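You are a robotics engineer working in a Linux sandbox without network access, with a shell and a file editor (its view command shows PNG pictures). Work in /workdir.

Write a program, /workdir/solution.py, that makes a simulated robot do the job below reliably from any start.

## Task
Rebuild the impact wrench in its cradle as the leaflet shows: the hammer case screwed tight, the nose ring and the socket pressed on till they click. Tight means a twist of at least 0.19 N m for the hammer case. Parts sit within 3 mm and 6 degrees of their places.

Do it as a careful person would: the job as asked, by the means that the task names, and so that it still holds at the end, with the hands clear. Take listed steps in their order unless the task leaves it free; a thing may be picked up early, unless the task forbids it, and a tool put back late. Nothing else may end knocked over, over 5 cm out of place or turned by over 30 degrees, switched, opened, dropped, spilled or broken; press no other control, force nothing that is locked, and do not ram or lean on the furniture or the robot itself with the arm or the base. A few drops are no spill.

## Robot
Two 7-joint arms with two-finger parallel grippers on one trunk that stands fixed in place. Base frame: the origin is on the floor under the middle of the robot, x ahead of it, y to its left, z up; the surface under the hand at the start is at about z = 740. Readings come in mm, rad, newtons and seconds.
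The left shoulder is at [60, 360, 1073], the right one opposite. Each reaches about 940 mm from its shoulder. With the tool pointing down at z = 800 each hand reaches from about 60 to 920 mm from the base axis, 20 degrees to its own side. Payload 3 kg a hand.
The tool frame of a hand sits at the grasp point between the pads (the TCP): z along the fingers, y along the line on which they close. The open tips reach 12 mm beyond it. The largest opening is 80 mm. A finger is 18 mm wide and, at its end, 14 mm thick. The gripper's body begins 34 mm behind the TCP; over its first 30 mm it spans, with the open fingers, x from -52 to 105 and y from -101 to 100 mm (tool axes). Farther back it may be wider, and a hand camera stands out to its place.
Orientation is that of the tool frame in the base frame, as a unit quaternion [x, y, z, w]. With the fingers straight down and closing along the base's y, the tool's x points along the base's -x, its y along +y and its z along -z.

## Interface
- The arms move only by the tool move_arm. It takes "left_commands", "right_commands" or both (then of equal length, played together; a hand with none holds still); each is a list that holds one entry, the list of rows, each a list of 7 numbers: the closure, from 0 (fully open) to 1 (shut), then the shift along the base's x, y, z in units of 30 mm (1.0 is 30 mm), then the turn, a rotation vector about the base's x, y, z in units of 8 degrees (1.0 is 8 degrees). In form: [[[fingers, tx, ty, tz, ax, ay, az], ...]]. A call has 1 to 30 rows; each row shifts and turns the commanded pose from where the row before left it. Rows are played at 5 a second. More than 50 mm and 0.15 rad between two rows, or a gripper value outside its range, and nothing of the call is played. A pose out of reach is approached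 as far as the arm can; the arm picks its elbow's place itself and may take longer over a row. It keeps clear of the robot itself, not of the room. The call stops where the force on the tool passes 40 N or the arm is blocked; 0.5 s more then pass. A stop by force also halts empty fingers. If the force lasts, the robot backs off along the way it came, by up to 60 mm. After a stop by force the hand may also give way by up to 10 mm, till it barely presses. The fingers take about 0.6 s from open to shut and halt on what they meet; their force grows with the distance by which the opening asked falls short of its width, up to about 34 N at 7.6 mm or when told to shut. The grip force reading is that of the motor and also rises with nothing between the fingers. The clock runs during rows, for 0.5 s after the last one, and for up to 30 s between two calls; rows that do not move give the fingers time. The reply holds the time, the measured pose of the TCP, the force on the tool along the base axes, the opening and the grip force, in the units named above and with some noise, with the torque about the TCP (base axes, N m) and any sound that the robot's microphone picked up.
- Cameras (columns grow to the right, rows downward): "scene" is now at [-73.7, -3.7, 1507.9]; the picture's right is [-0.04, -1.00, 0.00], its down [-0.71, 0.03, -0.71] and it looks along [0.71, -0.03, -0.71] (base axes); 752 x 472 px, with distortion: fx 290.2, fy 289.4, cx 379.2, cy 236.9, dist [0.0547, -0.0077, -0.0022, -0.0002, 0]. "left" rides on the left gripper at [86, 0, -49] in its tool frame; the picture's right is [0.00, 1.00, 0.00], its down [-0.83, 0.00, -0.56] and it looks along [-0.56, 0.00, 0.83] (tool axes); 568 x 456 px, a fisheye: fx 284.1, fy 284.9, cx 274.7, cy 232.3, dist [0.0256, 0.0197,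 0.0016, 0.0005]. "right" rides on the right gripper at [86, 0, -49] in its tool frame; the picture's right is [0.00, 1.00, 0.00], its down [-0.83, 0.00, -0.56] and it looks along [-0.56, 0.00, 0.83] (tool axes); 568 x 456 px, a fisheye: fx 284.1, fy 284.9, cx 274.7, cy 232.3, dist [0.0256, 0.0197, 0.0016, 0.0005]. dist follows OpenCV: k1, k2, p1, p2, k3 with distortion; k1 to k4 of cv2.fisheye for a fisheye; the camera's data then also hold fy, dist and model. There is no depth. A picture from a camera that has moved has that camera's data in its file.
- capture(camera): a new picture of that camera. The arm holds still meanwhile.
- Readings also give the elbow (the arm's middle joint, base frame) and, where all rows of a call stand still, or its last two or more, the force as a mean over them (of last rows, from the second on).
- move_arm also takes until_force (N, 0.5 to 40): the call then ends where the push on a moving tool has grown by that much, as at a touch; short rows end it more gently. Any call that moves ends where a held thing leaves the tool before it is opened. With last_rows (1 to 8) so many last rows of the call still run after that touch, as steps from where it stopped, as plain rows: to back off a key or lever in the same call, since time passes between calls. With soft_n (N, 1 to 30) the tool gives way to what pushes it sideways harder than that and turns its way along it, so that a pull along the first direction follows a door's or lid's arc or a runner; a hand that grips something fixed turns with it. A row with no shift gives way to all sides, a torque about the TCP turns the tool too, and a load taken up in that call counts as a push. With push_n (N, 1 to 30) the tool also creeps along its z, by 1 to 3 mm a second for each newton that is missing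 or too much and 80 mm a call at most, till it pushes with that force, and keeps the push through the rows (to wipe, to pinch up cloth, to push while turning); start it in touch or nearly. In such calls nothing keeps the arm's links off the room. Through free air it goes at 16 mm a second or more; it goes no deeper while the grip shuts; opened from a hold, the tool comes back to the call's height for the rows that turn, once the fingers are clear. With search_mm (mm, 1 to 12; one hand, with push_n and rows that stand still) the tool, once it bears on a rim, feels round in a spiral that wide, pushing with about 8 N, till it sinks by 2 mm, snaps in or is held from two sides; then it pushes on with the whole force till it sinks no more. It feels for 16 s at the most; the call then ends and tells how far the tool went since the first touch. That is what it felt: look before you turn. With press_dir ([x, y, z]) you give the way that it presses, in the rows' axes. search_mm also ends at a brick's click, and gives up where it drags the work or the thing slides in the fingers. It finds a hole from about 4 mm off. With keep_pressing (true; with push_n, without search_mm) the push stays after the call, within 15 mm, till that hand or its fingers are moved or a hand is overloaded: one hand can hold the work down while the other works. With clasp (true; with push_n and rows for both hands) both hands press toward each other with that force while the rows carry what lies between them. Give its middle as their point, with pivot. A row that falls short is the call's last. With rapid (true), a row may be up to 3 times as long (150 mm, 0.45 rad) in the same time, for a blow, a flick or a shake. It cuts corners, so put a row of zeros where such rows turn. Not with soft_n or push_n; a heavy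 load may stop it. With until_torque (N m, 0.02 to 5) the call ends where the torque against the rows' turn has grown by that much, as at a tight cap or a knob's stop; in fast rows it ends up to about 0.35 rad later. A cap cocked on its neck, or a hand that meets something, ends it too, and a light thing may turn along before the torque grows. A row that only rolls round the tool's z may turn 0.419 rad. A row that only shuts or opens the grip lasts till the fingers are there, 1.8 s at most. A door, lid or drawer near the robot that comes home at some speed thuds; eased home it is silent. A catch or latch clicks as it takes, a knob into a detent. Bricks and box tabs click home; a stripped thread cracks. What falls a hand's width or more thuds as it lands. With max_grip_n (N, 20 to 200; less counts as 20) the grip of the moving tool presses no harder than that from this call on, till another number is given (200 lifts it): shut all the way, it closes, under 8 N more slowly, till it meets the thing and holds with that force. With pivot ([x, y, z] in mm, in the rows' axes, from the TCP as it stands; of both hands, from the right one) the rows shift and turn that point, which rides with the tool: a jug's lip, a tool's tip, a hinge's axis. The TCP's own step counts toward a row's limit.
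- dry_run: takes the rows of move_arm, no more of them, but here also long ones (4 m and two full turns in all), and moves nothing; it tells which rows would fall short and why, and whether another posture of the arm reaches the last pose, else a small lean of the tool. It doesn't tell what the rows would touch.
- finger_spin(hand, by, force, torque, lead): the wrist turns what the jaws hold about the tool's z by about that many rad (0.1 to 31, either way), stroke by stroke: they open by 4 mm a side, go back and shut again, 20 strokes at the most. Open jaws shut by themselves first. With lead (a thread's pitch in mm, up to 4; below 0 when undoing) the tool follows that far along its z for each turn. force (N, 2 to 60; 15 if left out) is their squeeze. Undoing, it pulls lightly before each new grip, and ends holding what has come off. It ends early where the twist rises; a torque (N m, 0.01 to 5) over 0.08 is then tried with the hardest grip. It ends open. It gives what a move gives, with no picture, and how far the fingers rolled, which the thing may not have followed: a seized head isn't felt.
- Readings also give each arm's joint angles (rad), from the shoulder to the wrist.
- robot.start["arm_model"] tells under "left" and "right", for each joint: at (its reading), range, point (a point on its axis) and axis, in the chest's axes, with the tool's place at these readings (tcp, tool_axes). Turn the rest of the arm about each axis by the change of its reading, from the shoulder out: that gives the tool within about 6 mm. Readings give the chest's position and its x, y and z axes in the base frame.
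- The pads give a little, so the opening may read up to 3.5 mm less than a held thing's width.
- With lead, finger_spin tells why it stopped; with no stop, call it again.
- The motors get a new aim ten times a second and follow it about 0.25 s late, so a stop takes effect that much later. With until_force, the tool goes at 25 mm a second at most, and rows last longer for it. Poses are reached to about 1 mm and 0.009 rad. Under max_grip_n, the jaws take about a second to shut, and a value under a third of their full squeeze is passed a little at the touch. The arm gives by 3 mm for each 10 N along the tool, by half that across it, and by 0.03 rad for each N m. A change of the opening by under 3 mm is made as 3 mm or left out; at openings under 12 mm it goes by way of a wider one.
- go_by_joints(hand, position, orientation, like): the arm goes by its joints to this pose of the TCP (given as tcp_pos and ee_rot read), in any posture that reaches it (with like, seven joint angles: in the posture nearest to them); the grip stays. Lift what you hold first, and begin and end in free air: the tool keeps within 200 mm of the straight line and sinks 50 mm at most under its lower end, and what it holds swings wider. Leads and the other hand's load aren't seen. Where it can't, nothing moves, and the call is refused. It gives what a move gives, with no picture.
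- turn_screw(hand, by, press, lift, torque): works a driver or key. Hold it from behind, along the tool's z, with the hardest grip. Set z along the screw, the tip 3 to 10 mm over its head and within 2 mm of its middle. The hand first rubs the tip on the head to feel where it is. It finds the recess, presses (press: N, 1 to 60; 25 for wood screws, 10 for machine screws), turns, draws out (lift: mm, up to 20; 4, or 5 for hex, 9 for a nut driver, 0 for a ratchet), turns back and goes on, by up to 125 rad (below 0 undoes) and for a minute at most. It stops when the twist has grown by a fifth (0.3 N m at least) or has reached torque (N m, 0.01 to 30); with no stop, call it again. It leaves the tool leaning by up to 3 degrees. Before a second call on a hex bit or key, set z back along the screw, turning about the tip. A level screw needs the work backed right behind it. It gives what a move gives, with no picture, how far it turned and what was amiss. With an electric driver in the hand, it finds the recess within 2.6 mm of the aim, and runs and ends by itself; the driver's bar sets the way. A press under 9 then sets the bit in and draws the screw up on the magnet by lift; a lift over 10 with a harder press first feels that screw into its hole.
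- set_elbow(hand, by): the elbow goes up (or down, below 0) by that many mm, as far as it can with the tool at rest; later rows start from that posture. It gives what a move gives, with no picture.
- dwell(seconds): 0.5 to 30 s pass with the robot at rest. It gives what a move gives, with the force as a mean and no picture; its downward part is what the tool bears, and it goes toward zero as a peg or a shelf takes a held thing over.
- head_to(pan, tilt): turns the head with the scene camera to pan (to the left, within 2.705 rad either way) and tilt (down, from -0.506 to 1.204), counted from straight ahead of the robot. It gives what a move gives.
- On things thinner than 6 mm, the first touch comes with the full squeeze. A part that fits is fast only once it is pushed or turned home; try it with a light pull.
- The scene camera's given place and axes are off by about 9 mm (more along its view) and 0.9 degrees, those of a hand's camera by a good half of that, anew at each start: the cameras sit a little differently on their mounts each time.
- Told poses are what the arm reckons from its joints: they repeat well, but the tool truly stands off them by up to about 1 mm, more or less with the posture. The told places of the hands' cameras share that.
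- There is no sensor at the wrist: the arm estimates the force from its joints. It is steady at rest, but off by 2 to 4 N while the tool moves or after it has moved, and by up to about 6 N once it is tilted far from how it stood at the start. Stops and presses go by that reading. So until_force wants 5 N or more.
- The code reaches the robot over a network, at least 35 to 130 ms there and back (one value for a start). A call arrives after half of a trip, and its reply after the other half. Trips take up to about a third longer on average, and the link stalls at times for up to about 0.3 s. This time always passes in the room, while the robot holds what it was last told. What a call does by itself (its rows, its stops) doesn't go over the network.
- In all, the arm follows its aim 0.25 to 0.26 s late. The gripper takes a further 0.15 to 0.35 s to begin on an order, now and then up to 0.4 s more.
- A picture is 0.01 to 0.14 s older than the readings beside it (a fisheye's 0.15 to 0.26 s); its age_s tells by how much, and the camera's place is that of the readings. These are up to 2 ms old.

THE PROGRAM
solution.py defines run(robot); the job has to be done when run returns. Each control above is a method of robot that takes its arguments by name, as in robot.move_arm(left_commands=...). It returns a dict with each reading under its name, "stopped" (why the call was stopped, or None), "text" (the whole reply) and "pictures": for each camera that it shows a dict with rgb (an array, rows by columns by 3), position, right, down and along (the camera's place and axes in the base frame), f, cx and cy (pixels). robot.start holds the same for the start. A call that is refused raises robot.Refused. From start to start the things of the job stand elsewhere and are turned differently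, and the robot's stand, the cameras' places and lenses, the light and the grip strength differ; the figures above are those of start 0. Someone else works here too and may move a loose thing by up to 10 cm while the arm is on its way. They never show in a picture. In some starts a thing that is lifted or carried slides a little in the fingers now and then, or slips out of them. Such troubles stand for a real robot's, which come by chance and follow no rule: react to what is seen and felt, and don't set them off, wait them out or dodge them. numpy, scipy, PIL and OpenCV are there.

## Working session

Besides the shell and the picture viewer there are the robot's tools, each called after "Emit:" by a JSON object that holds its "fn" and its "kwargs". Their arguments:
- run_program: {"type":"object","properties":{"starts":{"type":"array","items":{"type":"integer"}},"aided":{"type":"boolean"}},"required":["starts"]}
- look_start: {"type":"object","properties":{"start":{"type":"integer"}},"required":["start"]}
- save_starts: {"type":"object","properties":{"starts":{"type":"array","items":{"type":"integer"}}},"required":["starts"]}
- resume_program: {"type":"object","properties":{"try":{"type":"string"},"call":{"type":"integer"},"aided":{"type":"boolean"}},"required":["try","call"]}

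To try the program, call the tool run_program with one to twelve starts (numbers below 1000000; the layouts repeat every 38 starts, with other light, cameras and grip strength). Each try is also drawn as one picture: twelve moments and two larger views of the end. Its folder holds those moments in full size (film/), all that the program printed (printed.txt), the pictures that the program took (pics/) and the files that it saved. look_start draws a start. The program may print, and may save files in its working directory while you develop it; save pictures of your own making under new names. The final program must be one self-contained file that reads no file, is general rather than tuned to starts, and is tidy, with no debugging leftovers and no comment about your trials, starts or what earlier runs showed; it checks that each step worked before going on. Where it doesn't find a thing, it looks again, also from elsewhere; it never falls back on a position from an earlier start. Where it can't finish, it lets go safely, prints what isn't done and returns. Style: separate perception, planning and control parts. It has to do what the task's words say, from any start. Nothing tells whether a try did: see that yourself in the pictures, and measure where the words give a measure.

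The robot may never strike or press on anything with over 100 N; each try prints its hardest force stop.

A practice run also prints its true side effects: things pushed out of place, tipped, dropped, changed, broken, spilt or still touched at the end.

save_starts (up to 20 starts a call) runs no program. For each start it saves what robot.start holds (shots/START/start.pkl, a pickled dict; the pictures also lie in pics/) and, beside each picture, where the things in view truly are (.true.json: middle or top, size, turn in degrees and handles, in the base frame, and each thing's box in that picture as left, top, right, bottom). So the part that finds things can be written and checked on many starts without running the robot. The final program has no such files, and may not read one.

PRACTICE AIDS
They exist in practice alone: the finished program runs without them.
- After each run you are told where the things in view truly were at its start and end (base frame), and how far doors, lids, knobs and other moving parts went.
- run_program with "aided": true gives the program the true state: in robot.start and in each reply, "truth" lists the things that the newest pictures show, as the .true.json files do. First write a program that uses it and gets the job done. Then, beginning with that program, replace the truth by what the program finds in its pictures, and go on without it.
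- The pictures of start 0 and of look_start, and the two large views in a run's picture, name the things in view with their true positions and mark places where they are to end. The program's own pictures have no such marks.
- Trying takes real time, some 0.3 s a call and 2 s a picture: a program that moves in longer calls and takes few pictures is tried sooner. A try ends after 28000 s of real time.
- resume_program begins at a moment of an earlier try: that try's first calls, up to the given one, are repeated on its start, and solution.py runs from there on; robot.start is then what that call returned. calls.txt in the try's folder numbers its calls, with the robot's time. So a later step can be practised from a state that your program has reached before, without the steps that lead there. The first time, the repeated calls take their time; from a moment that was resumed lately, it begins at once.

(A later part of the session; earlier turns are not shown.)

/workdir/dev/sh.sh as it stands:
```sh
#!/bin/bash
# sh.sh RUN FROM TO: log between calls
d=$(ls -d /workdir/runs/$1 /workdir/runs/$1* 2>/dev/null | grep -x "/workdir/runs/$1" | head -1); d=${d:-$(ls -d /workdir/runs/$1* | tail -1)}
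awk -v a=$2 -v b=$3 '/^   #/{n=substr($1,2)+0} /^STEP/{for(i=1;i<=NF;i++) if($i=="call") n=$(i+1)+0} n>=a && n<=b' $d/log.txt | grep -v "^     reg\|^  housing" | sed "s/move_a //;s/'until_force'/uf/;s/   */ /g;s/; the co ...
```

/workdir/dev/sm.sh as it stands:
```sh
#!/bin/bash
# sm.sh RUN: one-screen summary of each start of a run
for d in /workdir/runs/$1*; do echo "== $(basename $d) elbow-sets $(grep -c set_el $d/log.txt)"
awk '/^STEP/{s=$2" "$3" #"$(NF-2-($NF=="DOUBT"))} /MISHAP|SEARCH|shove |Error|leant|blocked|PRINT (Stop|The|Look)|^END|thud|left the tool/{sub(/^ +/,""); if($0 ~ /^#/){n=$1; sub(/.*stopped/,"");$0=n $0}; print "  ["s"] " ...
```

Emit:
{"fn": "run_program", "kwargs": {"starts": [20,22,23,24,25,26,28,29,30,31]}}

```text
start 20: the program ran to its end; ended at 1071 s after 437 calls; force stops 1, the hardest at 40 N; side effects: none; picture: runs/033_start20/film.png
truly, at the start (base frame, mm): copper wound stator middle [566.0, 269.0, 762.0], turned -113.0 degrees; magnet rotor middle [765.0, 184.0, 781.0], turned 8.0 degrees; bearing plate middle [840.0, 180.0, 751.0], turned 124.0 degrees; planet carrier middle [618.0, 194.0, 758.0], turned -64.0 degrees; brass planet gear middle [775.0, 335.0, 758.0], turned -90.0 degrees; brass planet gear middle [785.0, 295.0, 758.0], turned -90.0 degrees; brass planet gear middle [775.0, 257.0, 758.0], turned -90.0 degrees; ring gear middle [572.0, 386.0, 751.0], turned -110.0 degrees; cam shaft middle [696.0, 382.0, 771.0], turned 93.0 degrees; brass spring seat middle [629.0, -186.0, 761.0], turned -91.0 degrees; blue spring middle [753.0, -170.0, 760.0], turned 141.0 degrees; impact hammer middle [641.0, -453.0, 755.0], turned -149.0 degrees; winged anvil middle [844.0, -321.0, 761.0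], turned -115.0 degrees; white thrust washer middle [695.0, -249.0, 758.0], turned -91.0 degrees; hammer case middle [837.0, -220.0, 776.0], turned -23.0 degrees; rubber nose ring middle [772.0, -298.0, 754.0], turned -91.0 degrees
truly, at the end (base frame, mm): hammer case middle [666.0, 0.0, 852.0], turned 114.0 degrees; rubber nose ring middle [666.0, 0.0, 894.0], turned -71.0 degrees; black nut socket middle [667.0, 0.0, 920.0], turned -88.0 degrees; hammer parts board middle [697.0, -252.0, 751.0], turned -91.0 degrees; motor parts board middle [700.0, 265.0, 751.0], turned -90.0 degrees; stripped wrench body middle [734.0, 1.0, 805.0], turned -90.0 degrees; service cradle middle [740.0, 0.0, 767.0], turned -90.0 degrees; wrench leaflet middle [1024.0, -25.0, 873.0], turned -90.0 degrees
The wrench is rebuilt.

start 22: the program ran to its end; ended at 1081 s after 425 calls; force stops 0; side effects: none; picture: runs/033_start22/film.png
truly, at the start (base frame, mm): copper wound stator middle [582.0, 208.0, 765.0], turned -50.0 degrees; magnet rotor middle [875.0, 220.0, 752.0], turned 96.0 degrees; bearing plate middle [644.0, 78.0, 755.0], turned -20.0 degrees; planet carrier middle [825.0, 282.0, 755.0], turned 161.0 degrees; brass planet gear middle [771.0, 243.0, 758.0], turned -85.0 degrees; brass planet gear middle [784.0, 204.0, 758.0], turned -85.0 degrees; brass planet gear middle [777.0, 165.0, 758.0], turned -85.0 degrees; ring gear middle [838.0, 88.0, 753.0], turned 142.0 degrees; cam shaft middle [718.0, 199.0, 778.0], turned -91.0 degrees; brass spring seat middle [630.0, -300.0, 761.0], turned -90.0 degrees; blue spring middle [840.0, -360.0, 751.0], turned -32.0 degrees; impact hammer middle [608.0, -440.0, 764.0], turned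 158.0 degrees; winged anvil middle [647.0, -240.0, 761.0], turned -57.0 degrees; white thrust washer middle [697.0, -362.0, 758.0], turned -90.0 degrees; hammer case middle [799.0, -290.0, 778.0], turned 99.0 degrees; rubber nose ring middle [775.0, -410.0, 754.0], turned -90.0 degrees
truly, at the end (base frame, mm): hammer case middle [666.0, -100.0, 852.0], turned -127.0 degrees; rubber nose ring middle [666.0, -100.0, 894.0], turned -80.0 degrees; black nut socket middle [667.0, -99.0, 920.0], turned -92.0 degrees; hammer parts board middle [700.0, -365.0, 751.0], turned -90.0 degrees; motor parts board middle [702.0, 167.0, 751.0], turned -85.0 degrees; stripped wrench body middle [734.0, -99.0, 805.0], turned -90.0 degrees; service cradle middle [740.0, -100.0, 767.0], turned -90.0 degrees; wrench leaflet middle [1032.0, -50.0, 873.0], turned -100.0 degrees
The wrench is rebuilt.

start 23: the program ran to its end; ended at 971 s after 390 calls; force stops 0; side effects: none; picture: runs/033_start23/film.png
truly, at the start (base frame, mm): copper wound stator middle [838.0, 196.0, 762.0], turned 146.0 degrees; magnet rotor middle [748.0, 305.0, 781.0], turned 5.0 degrees; bearing plate middle [670.0, 146.0, 751.0], turned -83.0 degrees; planet carrier middle [630.0, 201.0, 758.0], turned 128.0 degrees; brass planet gear middle [772.0, 338.0, 758.0], turned -88.0 degrees; brass planet gear middle [783.0, 299.0, 758.0], turned -88.0 degrees; brass planet gear middle [774.0, 260.0, 758.0], turned -88.0 degrees; ring gear middle [556.0, 346.0, 752.0], turned -166.0 degrees; cam shaft middle [750.0, 206.0, 774.0], turned -21.0 degrees; brass spring seat middle [630.0, -200.0, 761.0], turned -90.0 degrees; blue spring middle [555.0, -181.0, 751.0], turned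 138.0 degrees; impact hammer middle [639.0, -350.0, 764.0], turned -176.0 degrees; winged anvil middle [847.0, -180.0, 766.0], turned -114.0 degrees; white thrust washer middle [697.0, -262.0, 758.0], turned -90.0 degrees; hammer case middle [755.0, -173.0, 778.0], turned -75.0 degrees; rubber nose ring middle [775.0, -310.0, 754.0], turned -90.0 degrees
truly, at the end (base frame, mm): hammer case middle [665.0, 0.0, 852.0], turned -123.0 degrees; rubber nose ring middle [665.0, 0.0, 894.0], turned -46.0 degrees; black nut socket middle [666.0, 0.0, 920.0], turned 1.0 degrees; hammer parts board middle [700.0, -265.0, 751.0], turned -90.0 degrees; motor parts board middle [699.0, 266.0, 751.0], turned -88.0 degrees; stripped wrench body middle [734.0, 1.0, 805.0], turned -90.0 degrees; service cradle middle [740.0, 0.0, 767.0], turned -90.0 degrees; wrench leaflet middle [1029.0, 6.0, 873.0], turned -84.0 degrees
The wrench is rebuilt.

start 24: the program ran to its end; ended at 1550 s after 611 calls; force stops 0; side effects: none; picture: runs/033_start24/film.png
truly, at the start (base frame, mm): copper wound stator middle [836.0, 377.0, 761.0], turned -61.0 degrees; magnet rotor middle [766.0, 170.0, 781.0], turned -2.0 degrees; bearing plate middle [566.0, 254.0, 752.0], turned -137.0 degrees; planet carrier middle [618.0, 154.0, 757.0], turned 78.0 degrees; brass planet gear middle [775.0, 335.0, 758.0], turned -90.0 degrees; brass planet gear middle [785.0, 295.0, 758.0], turned -90.0 degrees; brass planet gear middle [775.0, 257.0, 758.0], turned -90.0 degrees; ring gear middle [698.0, 156.0, 754.0], turned -121.0 degrees; cam shaft middle [840.0, 301.0, 770.0], turned -177.0 degrees; brass spring seat middle [630.0, -200.0, 761.0], turned -90.0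 degrees; blue spring middle [699.0, -169.0, 760.0], turned -51.0 degrees; impact hammer middle [650.0, -433.0, 755.0], turned -165.0 degrees; winged anvil middle [586.0, -126.0, 749.0], turned -37.0 degrees; white thrust washer middle [697.0, -262.0, 758.0], turned -90.0 degrees; hammer case middle [886.0, -148.0, 769.0], turned 24.0 degrees; rubber nose ring middle [772.0, -287.0, 754.0], turned 98.0 degrees
truly, at the end (base frame, mm): winged anvil middle [666.0, 1.0, 894.0], turned 90.0 degrees; hammer case middle [666.0, 0.0, 852.0], turned 86.0 degrees; rubber nose ring middle [666.0, 0.0, 894.0], turned 108.0 degrees; black nut socket middle [662.0, -56.0, 768.0], turned 69.0 degrees; motor parts board middle [700.0, 265.0, 751.0], turned -90.0 degrees; hammer parts board middle [700.0, -265.0, 751.0], turned -90.0 degrees; stripped wrench body middle [734.0, 0.0, 805.0], turned -90.0 degrees; service cradle middle [740.0, 0.0, 767.0], turned -90.0 degrees; wrench leaflet middle [1041.0, 23.0, 873.0], turned -97.0 degrees
Stopping: the socket could not be built in. Not built in: socket.

start 25: the program ran to its end; ended at 981 s after 393 calls; force stops 0; side effects: none; picture: runs/033_start25/film.png
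truly, at the start (base frame, mm): copper wound stator middle [556.0, 293.0, 756.0], turned 80.0 degrees; magnet rotor middle [620.0, 337.0, 772.0], turned -95.0 degrees; bearing plate middle [635.0, 138.0, 755.0], turned -68.0 degrees; planet carrier middle [600.0, 99.0, 756.0], turned 13.0 degrees; brass planet gear middle [795.0, 272.0, 758.0], turned -93.0 degrees; brass planet gear middle [803.0, 231.0, 758.0], turned -93.0 degrees; brass planet gear middle [791.0, 194.0, 758.0], turned -93.0 degrees; ring gear middle [666.0, 233.0, 756.0], turned 159.0 degrees; cam shaft middle [667.0, 106.0, 774.0], turned 42.0 degrees; brass spring seat middle [630.0, -250.0, 761.0], turned -90.0 degrees; blue spring middle [625.0, -191.0, 751.0], turned -167.0 degrees; impact hammer middle [615.0, -386.0, 764.0], turned -40.0 degrees; winged anvil middle [704.0, -225.0, 770.0], turned -179.0 degrees; white thrust washer middle [697.0, -312.0, 758.0], turned -90.0 degrees; hammer case middle [861.0, -188.0, 769.0], turned -114.0 degrees; rubber nose ring middle [775.0, -360.0, 754.0], turned -90.0 degrees
truly, at the end (base frame, mm): hammer case middle [666.0, -50.0, 852.0], turned 49.0 degrees; rubber nose ring middle [666.0, -50.0, 894.0], turned -86.0 degrees; black nut socket middle [666.0, -50.0, 920.0], turned 179.0 degrees; hammer parts board middle [700.0, -315.0, 751.0], turned -90.0 degrees; motor parts board middle [717.0, 206.0, 751.0], turned -93.0 degrees; stripped wrench body middle [734.0, -50.0, 805.0], turned -90.0 degrees; service cradle middle [740.0, -50.0, 767.0], turned -90.0 degrees; wrench leaflet middle [1019.0, -28.0, 873.0], turned -94.0 degrees
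The wrench is rebuilt.

start 26: the program ran to its end; ended at 685 s after 264 calls; force stops 0; side effects: none; picture: runs/033_start26/film.png
truly, at the start (base frame, mm): copper wound stator middle [572.0, 161.0, 761.0], turned -66.0 degrees; magnet rotor middle [881.0, 292.0, 753.0], turned 91.0 degrees; bearing plate middle [656.0, 381.0, 752.0], turned -62.0 degrees; planet carrier middle [568.0, 371.0, 755.0], turned 120.0 degrees; brass planet gear middle [775.0, 335.0, 758.0], turned -90.0 degrees; brass planet gear middle [785.0, 295.0, 758.0], turned -90.0 degrees; brass planet gear middle [775.0, 257.0, 758.0], turned -90.0 degrees; ring gear middle [840.0, 361.0, 752.0], turned 90.0 degrees; cam shaft middle [842.0, 187.0, 770.0], turned 93.0 degrees; brass spring seat middle [630.0, -200.0, 761.0], turned -90.0 degrees; blue spring middle [741.0, -143.0, 751.0], turned -18.0 degrees; impact hammer middle [597.0, -341.0, 764.0], turned -63.0 degrees; winged anvil middle [697.0, -200.0, 770.0], turned -90.0 degrees; white thrust washer middle [697.0, -262.0, 758.0], turned -90.0 degrees; hammer case middle [895.0, -158.0, 769.0], turned 18.0 degrees; rubber nose ring middle [794.0, -290.0, 754.0], turned -66.0 degrees
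truly, at the end (base frame, mm): copper wound stator middle [665.0, 0.0, 789.0], turned 33.0 degrees; magnet rotor middle [881.0, 292.0, 753.0], turned 91.0 degrees; bearing plate middle [656.0, 381.0, 752.0], turned -62.0 degrees; planet carrier middle [568.0, 371.0, 755.0], turned 120.0 degrees; brass planet gear middle [775.0, 335.0, 758.0], turned -90.0 degrees; brass planet gear middle [785.0, 295.0, 758.0], turned -90.0 degrees; brass planet gear middle [775.0, 257.0, 758.0], turned -90.0 degrees; ring gear middle [647.0, 479.0, 747.0], turned 48.0 degrees; cam shaft middle [842.0, 187.0, 770.0], turned 93.0 degrees; brass spring seat middle [630.0, -200.0, 761.0], turned -90.0 degrees; blue spring middle [741.0, -143.0, 751.0], turned -18.0 degrees; impact hammer middle [597.0, -341.0, 764.0], turned -63.0 degrees; winged anvil middle [697.0, -200.0, 770.0], turned -90.0 degrees; white thrust washer middle [697.0, -262.0, 758.0], turned -90.0 degrees; hammer case middle [895.0, -158.0, 769.0], turned 18.0 degrees; black nut socket middle [704.0, -376.0, 761.0], turned -90.0 degrees
Stopping: the rotor could not be built in. Not built in: rotor, bearing plate, planet carrier, planet gear, planet gear, planet gear, ring gear, cam s

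start 28: the program ran to its end; ended at 908 s after 361 calls; force stops 0; side effects: none; picture: runs/033_start28/film.png
truly, at the start (base frame, mm): copper wound stator middle [734.0, 246.0, 765.0], turned -62.0 degrees; magnet rotor middle [556.0, 351.0, 772.0], turned 90.0 degrees; bearing plate middle [601.0, 215.0, 755.0], turned 27.0 degrees; planet carrier middle [705.0, 347.0, 762.0], turned -22.0 degrees; brass planet gear middle [775.0, 385.0, 758.0], turned -90.0 degrees; brass planet gear middle [785.0, 345.0, 758.0], turned -90.0 degrees; brass planet gear middle [775.0, 307.0, 758.0], turned -90.0 degrees; ring gear middle [842.0, 297.0, 752.0], turned 60.0 degrees; cam shaft middle [623.0, 260.0, 774.0], turned -150.0 degrees; brass spring seat middle [630.0, -150.0, 761.0], turned -90.0 degrees; blue spring middle [687.0, -99.0, 755.0], turned 66.0 degrees; impact hammer middle [576.0, -330.0, 760.0], turned -34.0 degrees; winged anvil middle [697.0, -150.0, 770.0], turned -90.0 degrees; white thrust washer middle [697.0, -212.0, 758.0], turned -90.0 degrees; hammer case middle [806.0, -128.0, 778.0], turned 118.0 degrees; rubber nose ring middle [807.0, -248.0, 754.0], turned 14.0 degrees
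truly, at the end (base frame, mm): hammer case middle [665.0, 50.0, 852.0], turned -96.0 degrees; rubber nose ring middle [665.0, 50.0, 894.0], turned 4.0 degrees; black nut socket middle [666.0, 49.0, 920.0], turned -96.0 degrees; hammer parts board middle [700.0, -215.0, 751.0], turned -90.0 degrees; motor parts board middle [700.0, 314.0, 751.0], turned -90.0 degrees; stripped wrench body middle [734.0, 50.0, 805.0], turned -90.0 degrees; service cradle middle [740.0, 50.0, 767.0], turned -90.0 degrees; wrench leaflet middle [1031.0, -4.0, 873.0], turned -104.0 degrees
The wrench is rebuilt.

start 29: the program ran to its end; ended at 1518 s after 611 calls; force stops 0; side effects: none; picture: runs/033_start29/film.png
truly, at the start (base frame, mm): copper wound stator middle [595.0, 314.0, 765.0], turned 93.0 degrees; magnet rotor middle [558.0, 150.0, 772.0], turned -13.0 degrees; bearing plate middle [676.0, 229.0, 755.0], turned -12.0 degrees; planet carrier middle [561.0, 224.0, 756.0], turned 29.0 degrees; brass planet gear middle [772.0, 329.0, 758.0], turned -92.0 degrees; brass planet gear middle [781.0, 289.0, 758.0], turned -92.0 degrees; brass planet gear middle [769.0, 251.0, 758.0], turned -92.0 degrees; ring gear middle [772.0, 194.0, 756.0], turned -92.0 degrees; cam shaft middle [645.0, 388.0, 765.0], turned 20.0 degrees; brass spring seat middle [630.0, -200.0, 761.0], turned -90.0 degrees; blue spring middle [799.0, -145.0, 755.0], turned -161.0 degrees; impact hammer middle [618.0, -319.0, 764.0], turned 56.0 degrees; winged anvil middle [546.0, -191.0, 749.0], turned 82.0 degrees; white thrust washer middle [697.0, -262.0, 758.0], turned -90.0 degrees; hammer case middle [775.0, -215.0, 796.0], turned -90.0 degrees; rubber nose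 ring middle [775.0, -310.0, 754.0], turned -90.0 degrees
truly, at the end (base frame, mm): bearing plate middle [666.0, 1.0, 811.0], turned -72.0 degrees; planet carrier middle [666.0, 2.0, 826.0], turned 32.0 degrees; brass planet gear middle [660.0, 12.0, 826.0], turned -96.0 degrees; ring gear middle [666.0, 1.0, 823.0], turned -56.0 degrees; cam shaft middle [667.0, 1.0, 856.0], turned 31.0 degrees; brass spring seat middle [667.0, 1.0, 840.0], turned -119.0 degrees; blue spring middle [667.0, 1.0, 850.0], turned 118.0 degrees; impact hammer middle [666.0, 1.0, 864.0], turned -87.0 degrees; winged anvil middle [667.0, 2.0, 894.0], turned -92.0 degrees; white thrust washer middle [666.0, 2.0, 881.0], turned -90.0 degrees; hammer case middle [777.0, -216.0, 796.0], turned -90.0 degrees; rubber nose ring middle [775.0, -310.0, 754.0], turned -90.0 degrees; black nut socket middle [798.0, -400.0, 754.0], turned 71.0 degrees; motor parts board middle [695.0, 262.0, 751.0], turned -92.0 degrees; hammer parts board middle [700.0, -265.0, 751.0], turned -90.0 degrees; stripped wrench body middle [734.0, 0.0, 805.0], turned -90.0 degrees
Stopping: the hammer case could not be built in. Not built in: hammer case, nose ring, socket.

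start 30: the program ran to its end; ended at 1138 s after 457 calls; force stops 0; side effects: none; picture: runs/033_start30/film.png
truly, at the start (base frame, mm): copper wound stator middle [560.0, 231.0, 761.0], turned -41.0 degrees; magnet rotor middle [749.0, 234.0, 762.0], turned 14.0 degrees; bearing plate middle [601.0, 113.0, 755.0], turned 64.0 degrees; planet carrier middle [592.0, 339.0, 754.0], turned 75.0 degrees; brass planet gear middle [775.0, 285.0, 758.0], turned -90.0 degrees; brass planet gear middle [785.0, 245.0, 758.0], turned -90.0 degrees; brass planet gear middle [776.0, 207.0, 758.0], turned -90.0 degrees; ring gear middle [787.0, 114.0, 756.0], turned 71.0 degrees; cam shaft middle [660.0, 142.0, 774.0], turned -151.0 degrees; brass spring seat middle [630.0, -250.0, 761.0], turned -90.0 degrees; blue spring middle [744.0, -192.0, 751.0], turned -28.0 degrees; impact hammer middle [660.0, -496.0, 755.0], turned -118.0 degrees; winged anvil middle [842.0, -421.0, 761.0], turned 2.0 degrees; white thrust washer middle [697.0, -312.0, 758.0], turned -90.0 degrees; hammer case middle [877.0, -173.0, 769.0], turned -113.0 degrees; rubber nose ring middle [775.0, -360.0, 754.0], turned -90.0 degrees
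truly, at the end (base frame, mm): hammer case middle [666.0, -50.0, 852.0], turned 68.0 degrees; rubber nose ring middle [666.0, -50.0, 894.0], turned -85.0 degrees; black nut socket middle [666.0, -50.0, 920.0], turned -178.0 degrees; hammer parts board middle [700.0, -315.0, 751.0], turned -90.0 degrees; motor parts board middle [700.0, 215.0, 751.0], turned -90.0 degrees; stripped wrench body middle [734.0, -49.0, 805.0], turned -90.0 degrees; service cradle middle [740.0, -50.0, 767.0], turned -90.0 degrees; wrench leaflet middle [1030.0, -119.0, 873.0], turned -93.0 degrees
The wrench is rebuilt.

start 31: the program ran to its end; ended at 1348 s after 562 calls; force stops 0; side effects: none; picture: runs/033_start31/film.png
truly, at the start (base frame, mm): copper wound stator middle [675.0, 149.0, 762.0], turned 100.0 degrees; magnet rotor middle [669.0, 224.0, 781.0], turned 105.0 degrees; bearing plate middle [564.0, 278.0, 746.0], turned 49.0 degrees; planet carrier middle [683.0, 296.0, 758.0], turned 109.0 degrees; brass planet gear middle [809.0, 330.0, 758.0], turned -92.0 degrees; brass planet gear middle [818.0, 289.0, 758.0], turned -92.0 degrees; brass planet gear middle [806.0, 252.0, 758.0], turned -92.0 degrees; ring gear middle [843.0, 381.0, 752.0], turned -71.0 degrees; cam shaft middle [585.0, 152.0, 765.0], turned -108.0 degrees; brass spring seat middle [636.0, -188.0, 761.0], turned -93.0 degrees; blue spring middle [832.0, -381.0, 751.0], turned 73.0 degrees; impact hammer middle [593.0, -344.0, 764.0], turned 116.0 degrees; winged anvil middle [703.0, -191.0, 770.0], turned -93.0 degrees; white thrust washer middle [700.0, -253.0, 758.0], turned -93.0 degrees; hammer case middle [779.0, -168.0, 778.0], turned -102.0 degrees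; rubber nose ring middle [785.0, -296.0, 754.0], turned 128.0 degrees
truly, at the end (base frame, mm): winged anvil middle [665.0, 0.0, 894.0], turned -92.0 degrees; hammer case middle [666.0, 1.0, 852.0], turned -112.0 degrees; rubber nose ring middle [666.0, 1.0, 894.0], turned 140.0 degrees; black nut socket middle [685.0, -337.0, 768.0], turned 121.0 degrees; hammer parts board middle [702.0, -256.0, 751.0], turned -93.0 degrees; motor parts board middle [731.0, 263.0, 751.0], turned -92.0 degrees; stripped wrench body middle [734.0, 1.0, 805.0], turned -90.0 degrees; service cradle middle [740.0, 0.0, 767.0], turned -90.0 degrees; wrench leaflet middle [1021.0, -8.0, 873.0], turned -90.0 degrees
Stopping: the socket is not to be found. Not built in: socket.
```

```bash
cd /workdir && cat > dev/sd.sh <<'E'
#!/bin/bash
/workdir/dev/sm.sh $1 | grep -v "The wrench is rebuilt" | awk '{k=$0; gsub(/#[0-9]+/,"",k); gsub(/\(array.*/,"",k); if(k==p){c++} else {if(c) print "    (x" c+1 ")"; c=0; print}; p=k}' | sed 's/; the commanded.*//;s/(array.*//' | cut -c1-130
E
chmod +x dev/sd.sh; dev/sd.sh 033 | head -150
```

```text
== 033_start20 elbow-sets 0
  [0 stator #30] #40 in row 4 (left hand): the held thing left the tool
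  [0 stator #30] MISHAP the fingers do not hold the stator
  [0 stator #41] SEARCH left ['stator']
  [14 hammer #319] SEARCH right ['hammer case']
  [16 socket #405] END call 437 t=1036s cpu=159
== 033_start22 elbow-sets 0
  [16 socket #387] END call 425 t=995s cpu=116
== 033_start23 elbow-sets 0
  [15 nose #303] MISHAP the fingers do not hold the nose ring
  [16 socket #350] END call 390 t=956s cpu=112
== 033_start24 elbow-sets 0
  [0 stator #30] #46 in row 3 (left hand): the held thing left the tool
  [2 bearing #70] #79 in row 6 (left hand): the held thing left the tool
  [2 bearing #70] MISHAP the fingers do not hold the bearing plate
  [2 bearing #80] SEARCH left ['bearing plate']
  [16 socket #404] #418 in row 30 (right hand): the held thing left the tool
  [16 socket #404] MISHAP the fingers do not hold the socket
  [16 socket #419] SEARCH right ['socket']
  [16 socket #443] shove None
  [16 socket #443] MISHAP the socket cannot be taken as it lies
  [16 socket #455] shove None
  [16 socket #455] MISHAP the socket cannot be taken as it lies
  [16 socket #467] shove None
  [16 socket #467] MISHAP the socket cannot be taken as it lies
  [16 socket #479] shove None
  [16 socket #479] MISHAP the socket cannot be taken as it lies
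  [16 socket #491] shove None
  [16 socket #491] MISHAP the socket cannot be taken as it lies
  [16 socket #503] shove None
  [16 socket #503] MISHAP the socket cannot be taken as it lies
  [16 socket #515] shove None
  [16 socket #515] MISHAP the socket cannot be taken as it lies
  [16 socket #527] shove None
  [16 socket #527] MISHAP the socket cannot be taken as it lies
  [16 socket #542] shove None
  [16 socket #542] MISHAP the socket cannot be taken as it lies
  [16 socket #554] shove None
  [16 socket #554] MISHAP the socket cannot be taken as it lies
  [16 socket #566] shove None
  [16 socket #566] MISHAP the socket cannot be taken as it lies
  [16 socket #578] shove None
  [16 socket #578] MISHAP the socket cannot be taken as it lies
  [16 socket #590] shove None
  [16 socket #590] MISHAP the socket cannot be taken as it lies
  [16 socket #602] shove None
  [16 socket #602] MISHAP the socket cannot be taken as it lies
  [16 socket #602] PRINT Stopping: the socket could not be built in. Not built in: socket.
  [16 socket #602] END call 611 t=1286s cpu=191
== 033_start25 elbow-sets 0
  [16 socket #354] END call 393 t=947s cpu=114
== 033_start26 elbow-sets 0
  [1 rotor #50] shove None
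    (x2)
  [1 rotor #66] MISHAP the rotor cannot be taken as it lies
  [1 rotor #70] shove None
  [1 rotor #70] MISHAP the rotor cannot be taken as it lies
  [1 rotor #74] shove None
  [1 rotor #74] MISHAP the rotor cannot be taken as it lies
  [1 rotor #78] shove None
  [1 rotor #78] MISHAP the rotor cannot be taken as it lies
  [1 rotor #82] SEARCH left []
  [1 rotor #106] shove None
  [1 rotor #106] MISHAP the rotor cannot be taken as it lies
  [1 rotor #113] shove None
  [1 rotor #113] MISHAP the rotor cannot be taken as it lies
  [1 rotor #117] shove None
  [1 rotor #117] MISHAP the rotor cannot be taken as it lies
  [1 rotor #121] shove None
  [1 rotor #121] MISHAP the rotor cannot be taken as it lies
  [1 rotor #125] shove None
  [1 rotor #125] MISHAP the rotor cannot be taken as it lies
  [1 rotor #129] SEARCH left []
  [1 rotor #153] shove None
  [1 rotor #153] MISHAP the rotor cannot be taken as it lies
  [1 rotor #157] shove None
  [1 rotor #157] MISHAP the rotor cannot be taken as it lies
  [1 rotor #161] shove None
  [1 rotor #161] MISHAP the rotor cannot be taken as it lies
  [1 rotor #165] shove None
  [1 rotor #165] MISHAP the rotor cannot be taken as it lies
  [1 rotor #173] SEARCH left ['rotor']
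  [1 rotor #197] shove None
  [1 rotor #197] MISHAP the rotor cannot be taken as it lies
  [1 rotor #201] shove None
  [1 rotor #201] MISHAP the rotor cannot be taken as it lies
  [1 rotor #205] shove None
  [1 rotor #205] MISHAP the rotor cannot be taken as it lies
  [1 rotor #209] shove None
  [1 rotor #209] MISHAP the rotor cannot be taken as it lies
  [1 rotor #213] shove None
  [1 rotor #213] MISHAP the rotor cannot be taken as it lies
  [1 rotor #217] SEARCH left []
  [1 rotor #243] shove None
  [1 rotor #243] MISHAP the rotor cannot be taken as it lies
  [1 rotor #247] shove None
  [1 rotor #247] MISHAP the rotor cannot be taken as it lies
  [1 rotor #251] shove None
  [1 rotor #251] MISHAP the rotor cannot be taken as it lies
  [1 rotor #255] shove None
  [1 rotor #255] MISHAP the rotor cannot be taken as it lies
  [1 rotor #259] shove None
  [1 rotor #259] MISHAP the rotor cannot be taken as it lies
  [1 rotor #259] PRINT Stopping: the rotor could not be built in. Not built in: rotor, bearing plate, planet carrier, planet ge
  [1 rotor #259] END call 264 t=644s cpu=118
== 033_start28 elbow-sets 0
  [16 socket #327] END call 361 t=893s cpu=105
== 033_start29 elbow-sets 0
  [10 spring #206] MISHAP the spring has moved
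  [14 hammer #312] SEARCH right ['hammer case']
  [14 hammer #342] MISHAP the hammer case has moved
  [14 hammer #354] SEARCH left []
  [14 hammer #378] MISHAP the hammer case has moved
    (x3)
  [14 hammer #397] shove None
  [14 hammer #397] MISHAP the hammer case cannot be taken as it lies
  [14 hammer #409] SEARCH left []
  [14 hammer #433] MISHAP the hammer case has moved
    (x5)
  [14 hammer #463] SEARCH left []
  [14 hammer #489] MISHAP the hammer case has moved
    (x5)
  [14 hammer #520] SEARCH left []
  [14 hammer #546] SEARCH right ['hammer case']
  [14 hammer #571] SEARCH left ['hammer case']
  [14 hammer #596] MISHAP the hammer case has moved
  [14 hammer #602] shove None
  [14 hammer #602] MISHAP the hammer case cannot be taken as it lies
  [14 hammer #606] PRINT Stopping: the hammer case could not be built in. Not built in: hammer case, nose ring, socket.
  [14 hammer #606] END call 611 t=1338s cpu=346
== 033_start30 elbow-sets 0
  [2 bearing #85] shove 
  [11 hammer #256] MISHAP the hammer has moved
  [11 hammer #266] SEARCH right ['hammer']
  [16 socket #422] END call 457 t=1052s cpu=155
== 033_start31 elbow-sets 0
  [0 stator #30] MISHAP the stator has moved
  [0 stator #41] SEARCH left ['stator']
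  [6 planet #171] #180 in row 4 (left hand): the held thing left the tool
  [6 planet #171] MISHAP the fingers do not hold the planet gear
  [6 planet #181] SEARCH left ['planet gear']
  [16 socket #389] #403 (right hand): the held thing left the tool
  [16 socket #389] MISHAP the fingers do not hold the socket
  [16 socket #404] SEARCH right ['socket']
  [16 socket #428] SEARCH left ['socket']
  [16 socket #457] SEARCH right ['socket']
  [16 socket #482] SEARCH left ['socket']
  [16 socket #507] SEARCH right ['socket']
  [16 socket #534] SEARCH left ['socket']
  [16 socket #561] PRINT Stopping: the socket is not to be found. Not built in: socket.
```

```bash
cd /workdir && dev/sh.sh 033_start24 404 467 150; echo; dev/sh.sh 033_start31 389 428 150 | grep -v "^ #4[0-2][0-9] r[0-9]* \[.*w79"; sed -n '/^SOCKET/,/^STEPS/p' src/20_models.py; sed -n '/^class Part/,/^STATOR/p' src/20_models.py
```

```text
STEP 16 socket call 404 t=952s cpu=119
 #405 r9 [665.5 -0.7 982.1] F[-0.9 -0.6 -1.3] w80.1 E-265,1294 q-0.2,1.1 
 #407 r22 [665.6 -1.1 982.6] F[0.7 -1. 1.7] w80.1 E-298,1283 q-0.4,1.1 
 drive anvil [667.01 0.9 872.15] t0.5@174 y86.3 s0.51
 #409 r26 [711.3 -466.6 825.9] F[-1. 1.3 0.7] w80.1 E-406,1285 q-0.1,0.3 
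 #411 r19 [731.1 -470.5 828.7] F[-2.1 0.3 1.8] w80.1 E-359,1254 q0.3,0.8 
 rec socket [748.84 -478.21 755.23] t92.7@157 y156.6 s0.60
 groove 0.105
 groove 0.023
 plan cost 9.6 grasp [723.61 -467.33 756.36] lean 33 yaw 157 home [666.63 0.94 901.9 ] t0.0@0 y86.3 fall 0.0
 #413 r30 [698.8 -456.8 796.5] F[-0.3 2.2 2.2] w40.0 E-334,1248 q-1.2,-0.2 
 #414 r5 [698.9 -456.3 796.6] F[-0.4 2.4 2.4] w40.0 E-334,1248 q-1.2,-0.2 
 reach_f socket [749.44 -478.14 755.23] t92.7@157 y156.6 s0.68
 #416 r15 {uf: 8} [724. -467. 756.3] F[-1.7 1.9 2.3] w40.0 E-351,1209 q-1.2,-0.2 
 #417 r4 [724. -467. 756.1] F[-1.9 2. 2.1] w27.4 E-351,1209 q-1.2,-0.2 
 #418 r30 [618. -68.7 985. ] F[-0.6 0.6 -0.4] w0.0 E-262,1360 q0.1,0.6 stopped in row 30 (right hand): the held thing left the tool {'heard': 'thud'}
 #419 r4 [617.7 -68.8 984.8] F[-0.3 0.2 0.6] w10.1 E-262,1360 q0.1,0.6 
 MISHAP the fingers do not hold the socket
PRINT Trying again: the fingers do not hold the socket.
STEP 16 socket call 419 t=977s cpu=123
 #420 r14 [576.5 -135.3 921.4] F[-1.1 0.9 -0.1] w79.8 E-279,1359 q0.1,0.7 
 #422 r18 [576.2 -400.2 920.9] F[0. 0.3 0.6] w79.8 E-350,1374 q0.1,0.7 
 #424 r18 [560.8 -414.4 921.3] F[-0.4 -0.7 -0.5] w79.8 E-362,1379 q0.0,0.7 
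 #426 r14 [640.9 -243.9 920.8] F[-1.2 -1.2 1. ] w79.8 E-306,1346 q0.1,0.8 
 #428 r15 [759.9 -394.7 921. ] F[-0.5 0.2 1.6] w79.8 E-341,1279 q0.2,1.0 
 #430 r15 [823.1 -212.4 936.4] F[-0.6 -0.7 0. ] w79.8 E-293,1221 q0.3,1.1 
 #432 r16 [796.6 -401. 944.6] F[-0.6 1.9 1.2] w79.8 E-306,1278 q0.5,0.7 
 #434 r18 [838.5 -135.4 952.8] F[-1. 0.6 0.2] w79.8 E-216,1221 q0.4,0.8 
 #436 r13 [746.2 -215.9 920.8] F[0.4 0.4 1.7] w79.8 E-226,1263 q0.5,1.0 
 #438 r13 [580.7 -230.3 919.9] F[0.4 -0.3 1.9] w79.8 E-254,1359 q0.4,0.7 
 #440 r16 [601.4 -59.8 921.6] F[-1.3 -2. -0.3] w79.8 E-208,1326 q0.3,0.8 
 #442 r14 [688.4 -94.8 921.4] F[-0.6 -0.8 1.3] w79.8 E-226,1291 q0.2,0.9 
 SEARCH right ['socket']
 board [700.48 -264.53 739.79] t0.0@-1 y0.1 s0.71
 found socket [662. -56. 768.] t88 s0.68
STEP 16 socket call 443 t=1012s cpu=130
 #444 r11 [665.6 0.1 983. ] F[0.1 -1.8 -0.5] w79.8 E-204,1292 q0.2,1.1 
 #446 r22 [665.1 0.4 982.7] F[-0.6 -1.2 1.1] w79.8 E-238,1297 q0.0,1.1 
 drive anvil [667.03 0.74 872.31] t0.5@173 y85.4 s0.47
 #448 r27 [627.3 -73.4 834.7] F[0.4 1.1 0.9] w79.8 E-235,1293 q0.8,-0.1 
 #450 r22 [661.6 -55.6 886.1] F[-0.6 -1.1 -0.2] w79.8 E-212,1285 q0.2,0.9 
 rec socket [680.74 -62.09 767.28] t87.7@160 y160.2 s0.57
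 groove 0.030
 groove 0.099
 plan None
 shove None
 MISHAP the socket cannot be taken as it lies
PRINT Trying again: the socket cannot be taken as it lies.
STEP 16 socket call 451 t=1026s cpu=133 DOUBT
 #452 r19 [666.2 0.8 1006. ] F[0.8 -0.8 -0.1] w79.8 E-184,1289 q0.4,1.2 
 #454 r22 [666. 0.3 1005.7] F[-0.2 0.5 0.7] w79.8 E-217,1299 q0.2,1.1 
STEP 16 socket call 455 t=1032s cpu=134
 #456 r15 [665.2 -0.7 982.5] F[0.2 -0.3 1.4] w79.8 E-197,1291 q0.3,1.1 
 #458 r22 [664.9 0.1 982.7] F[-0.4 0.7 1.4] w79.8 E-228,1295 q0.1,1.1 
 drive anvil [666.92 0.56 872.55] t0.5@177 y88.9 s0.51
 #460 r26 [629.6 -72.2 833.5] F[0.5 0.9 1. ] w79.8 E-227,1290 q1.0,-0.1 
 #462 r15 [662.4 -55.3 886.2] F[-2.2 -0.9 -0.1] w79.8 E-204,1282 q0.3,0.9 
 rec socket [681.1 -61.85 767.1 ] t87.6@160 y160.2 s0.58
 groove 0.022
 groove 0.109
 plan None
 shove None
 MISHAP the socket cannot be taken as it lies
PRINT Trying again: the socket cannot be taken as it lies.
STEP 16 socket call 463 t=1046s cpu=137 DOUBT
 #464 r19 [666.2 1.1 1006. ] F[-0.1 0.5 -1. ] w79.8 E-176,1285 q0.4,1.2 
 #466 r22 [665.9 1.3 1005.7] F[-0.1 -1.5 1.1] w79.8 E-210,1297 q0.2,1.1 
STEP 16 socket call 467 t=1052s cpu=138

STEP 16 socket call 389 t=954s cpu=119
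 #390 r8 [665.6 -0.8 981. ] F[0.8 2.9 -1.3] w79.9 E-260,1295 q-0.1,1.1 
 #392 r22 [665.9 -0.7 981.5] F[-0.2 2.3 -2. ] w79.9 E-292,1286 q-0.4,1.1 
 drive anvil [666.21 0.88 871.34] t0.2@156 y84.1 s0.47
 #394 r23 [674.6 -403.9 828.1] F[0.8 1.7 -0.1] w79.9 E-403,1297 q-0.1,0.6 
 #396 r23 [673.9 -404.1 827.9] F[0.8 2.2 0.1] w79.9 E-344,1296 q0.2,0.6 
 rec socket [681.81 -419.77 754.19] t90.1@111 y110.5 s0.66
 groove 0.014
 groove 0.111
 plan cost 13.7 grasp [682.39 -413.36 764.57] lean 33 yaw -74 home [666.08 0.94 901.76] t0.0@0 y84.1 fall 0.0
 #398 r18 [700.3 -433.7 805. ] F[-2.2 5.8 1.8] w39.9 E-398,1188 q0.5,1.5 
 reach_f socket [668.16 -384.29 754.11] t89.9@-69 y-69.5 s0.77
 #400 r15 {uf: 8} [681.1 -414.6 763.5] F[-1.6 4.5 1. ] w39.9 E-384,1187 q0.5,1.3 
 #401 r4 [680.7 -414.5 763.3] F[-2.3 4.1 2.1] w27.1 E-385,1185 q0.5,1.4 
 swing [-0.02 0.97 -0.21 1.38 0.5 1.36 0.85] > [1.6 0.45 -1.13 1.98 0.54 0.77 1.66]
 #402 r3 [680.9 -414.6 818.3] F[-0.7 6.2 1.1] w27.1 E-383,1217 q0.5,1.4 
 #403 go_by_ r0 [692.4 -303.9 858.3] F[-2.5 9.3 1.6] w0.0 E-296,1260 q0.5,1.2 stopped (right hand): the held thing left the tool 
 #404 r4 [693.5 -311.8 854.8] F[-1.8 4.6 -0.7] w9.9 E-297,1260 q0.5,1.2 
 MISHAP the fingers do not hold the socket
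PRINT Trying again: the fingers do not hold the socket.
STEP 16 socket call 404 t=975s cpu=123
 SEARCH right ['socket']
 board [703.56 -256.2 739.83] t0.0@13 y-2.8 s0.70
STEP 16 socket call 428 t=1010s cpu=131
SOCKET = Part("socket", Shape(
    tubes=[(7, 13.4, 0, 15), (10, 13.4, 15, 38)], rims=[(13.25, 0.2), (13.25, 37.8)], walls=[(13.45, 0, 13.45, 38)]),
    tone=(-1.2, -0.25, -0.04), waist=(26.9, 0, 38), holds=(26,), seat=87, fall=9, mate="anvil", rests=(0, 90))

# The leaflet's order.
STEPS = [STATOR, ROTOR, PLATE, CARRIER, PLANET, PLANET, PLANET, RING_GEAR, CAM_SHAFT,
class Part:
    """A kind of part.

    tone: its colour against the table's (see tones); waist: width, bottom and top of the round
    stretch that the fingers take; holds: heights of the TCP on its axis; seat: the height of its
    underside over the housing's rim when home; fall: how far above that it may be let go;
    mate: the part that centres it; yaw: its turn in the housing, if that matters; rests: the tilts
    at which it may be put down (upright, leaning so that it rights itself, lying); two_way: whether
    either end may be up; squeeze: how far under its width the fingers are told to shut.
    """
    name: str
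    shape: Shape
    tone: tuple
    waist: tuple
    holds: tuple
    seat: float
    fall: float = 6.0
    mate: str = None
    yaw: float = None
    rests: tuple = (0,)
    two_way: bool = False
    squeeze: float = 80.0

    @property
    def lying_tilts(self):
        return [tilt for tilt in self.rests if tilt > 45]


STATOR = Part("stator", Shape(
```

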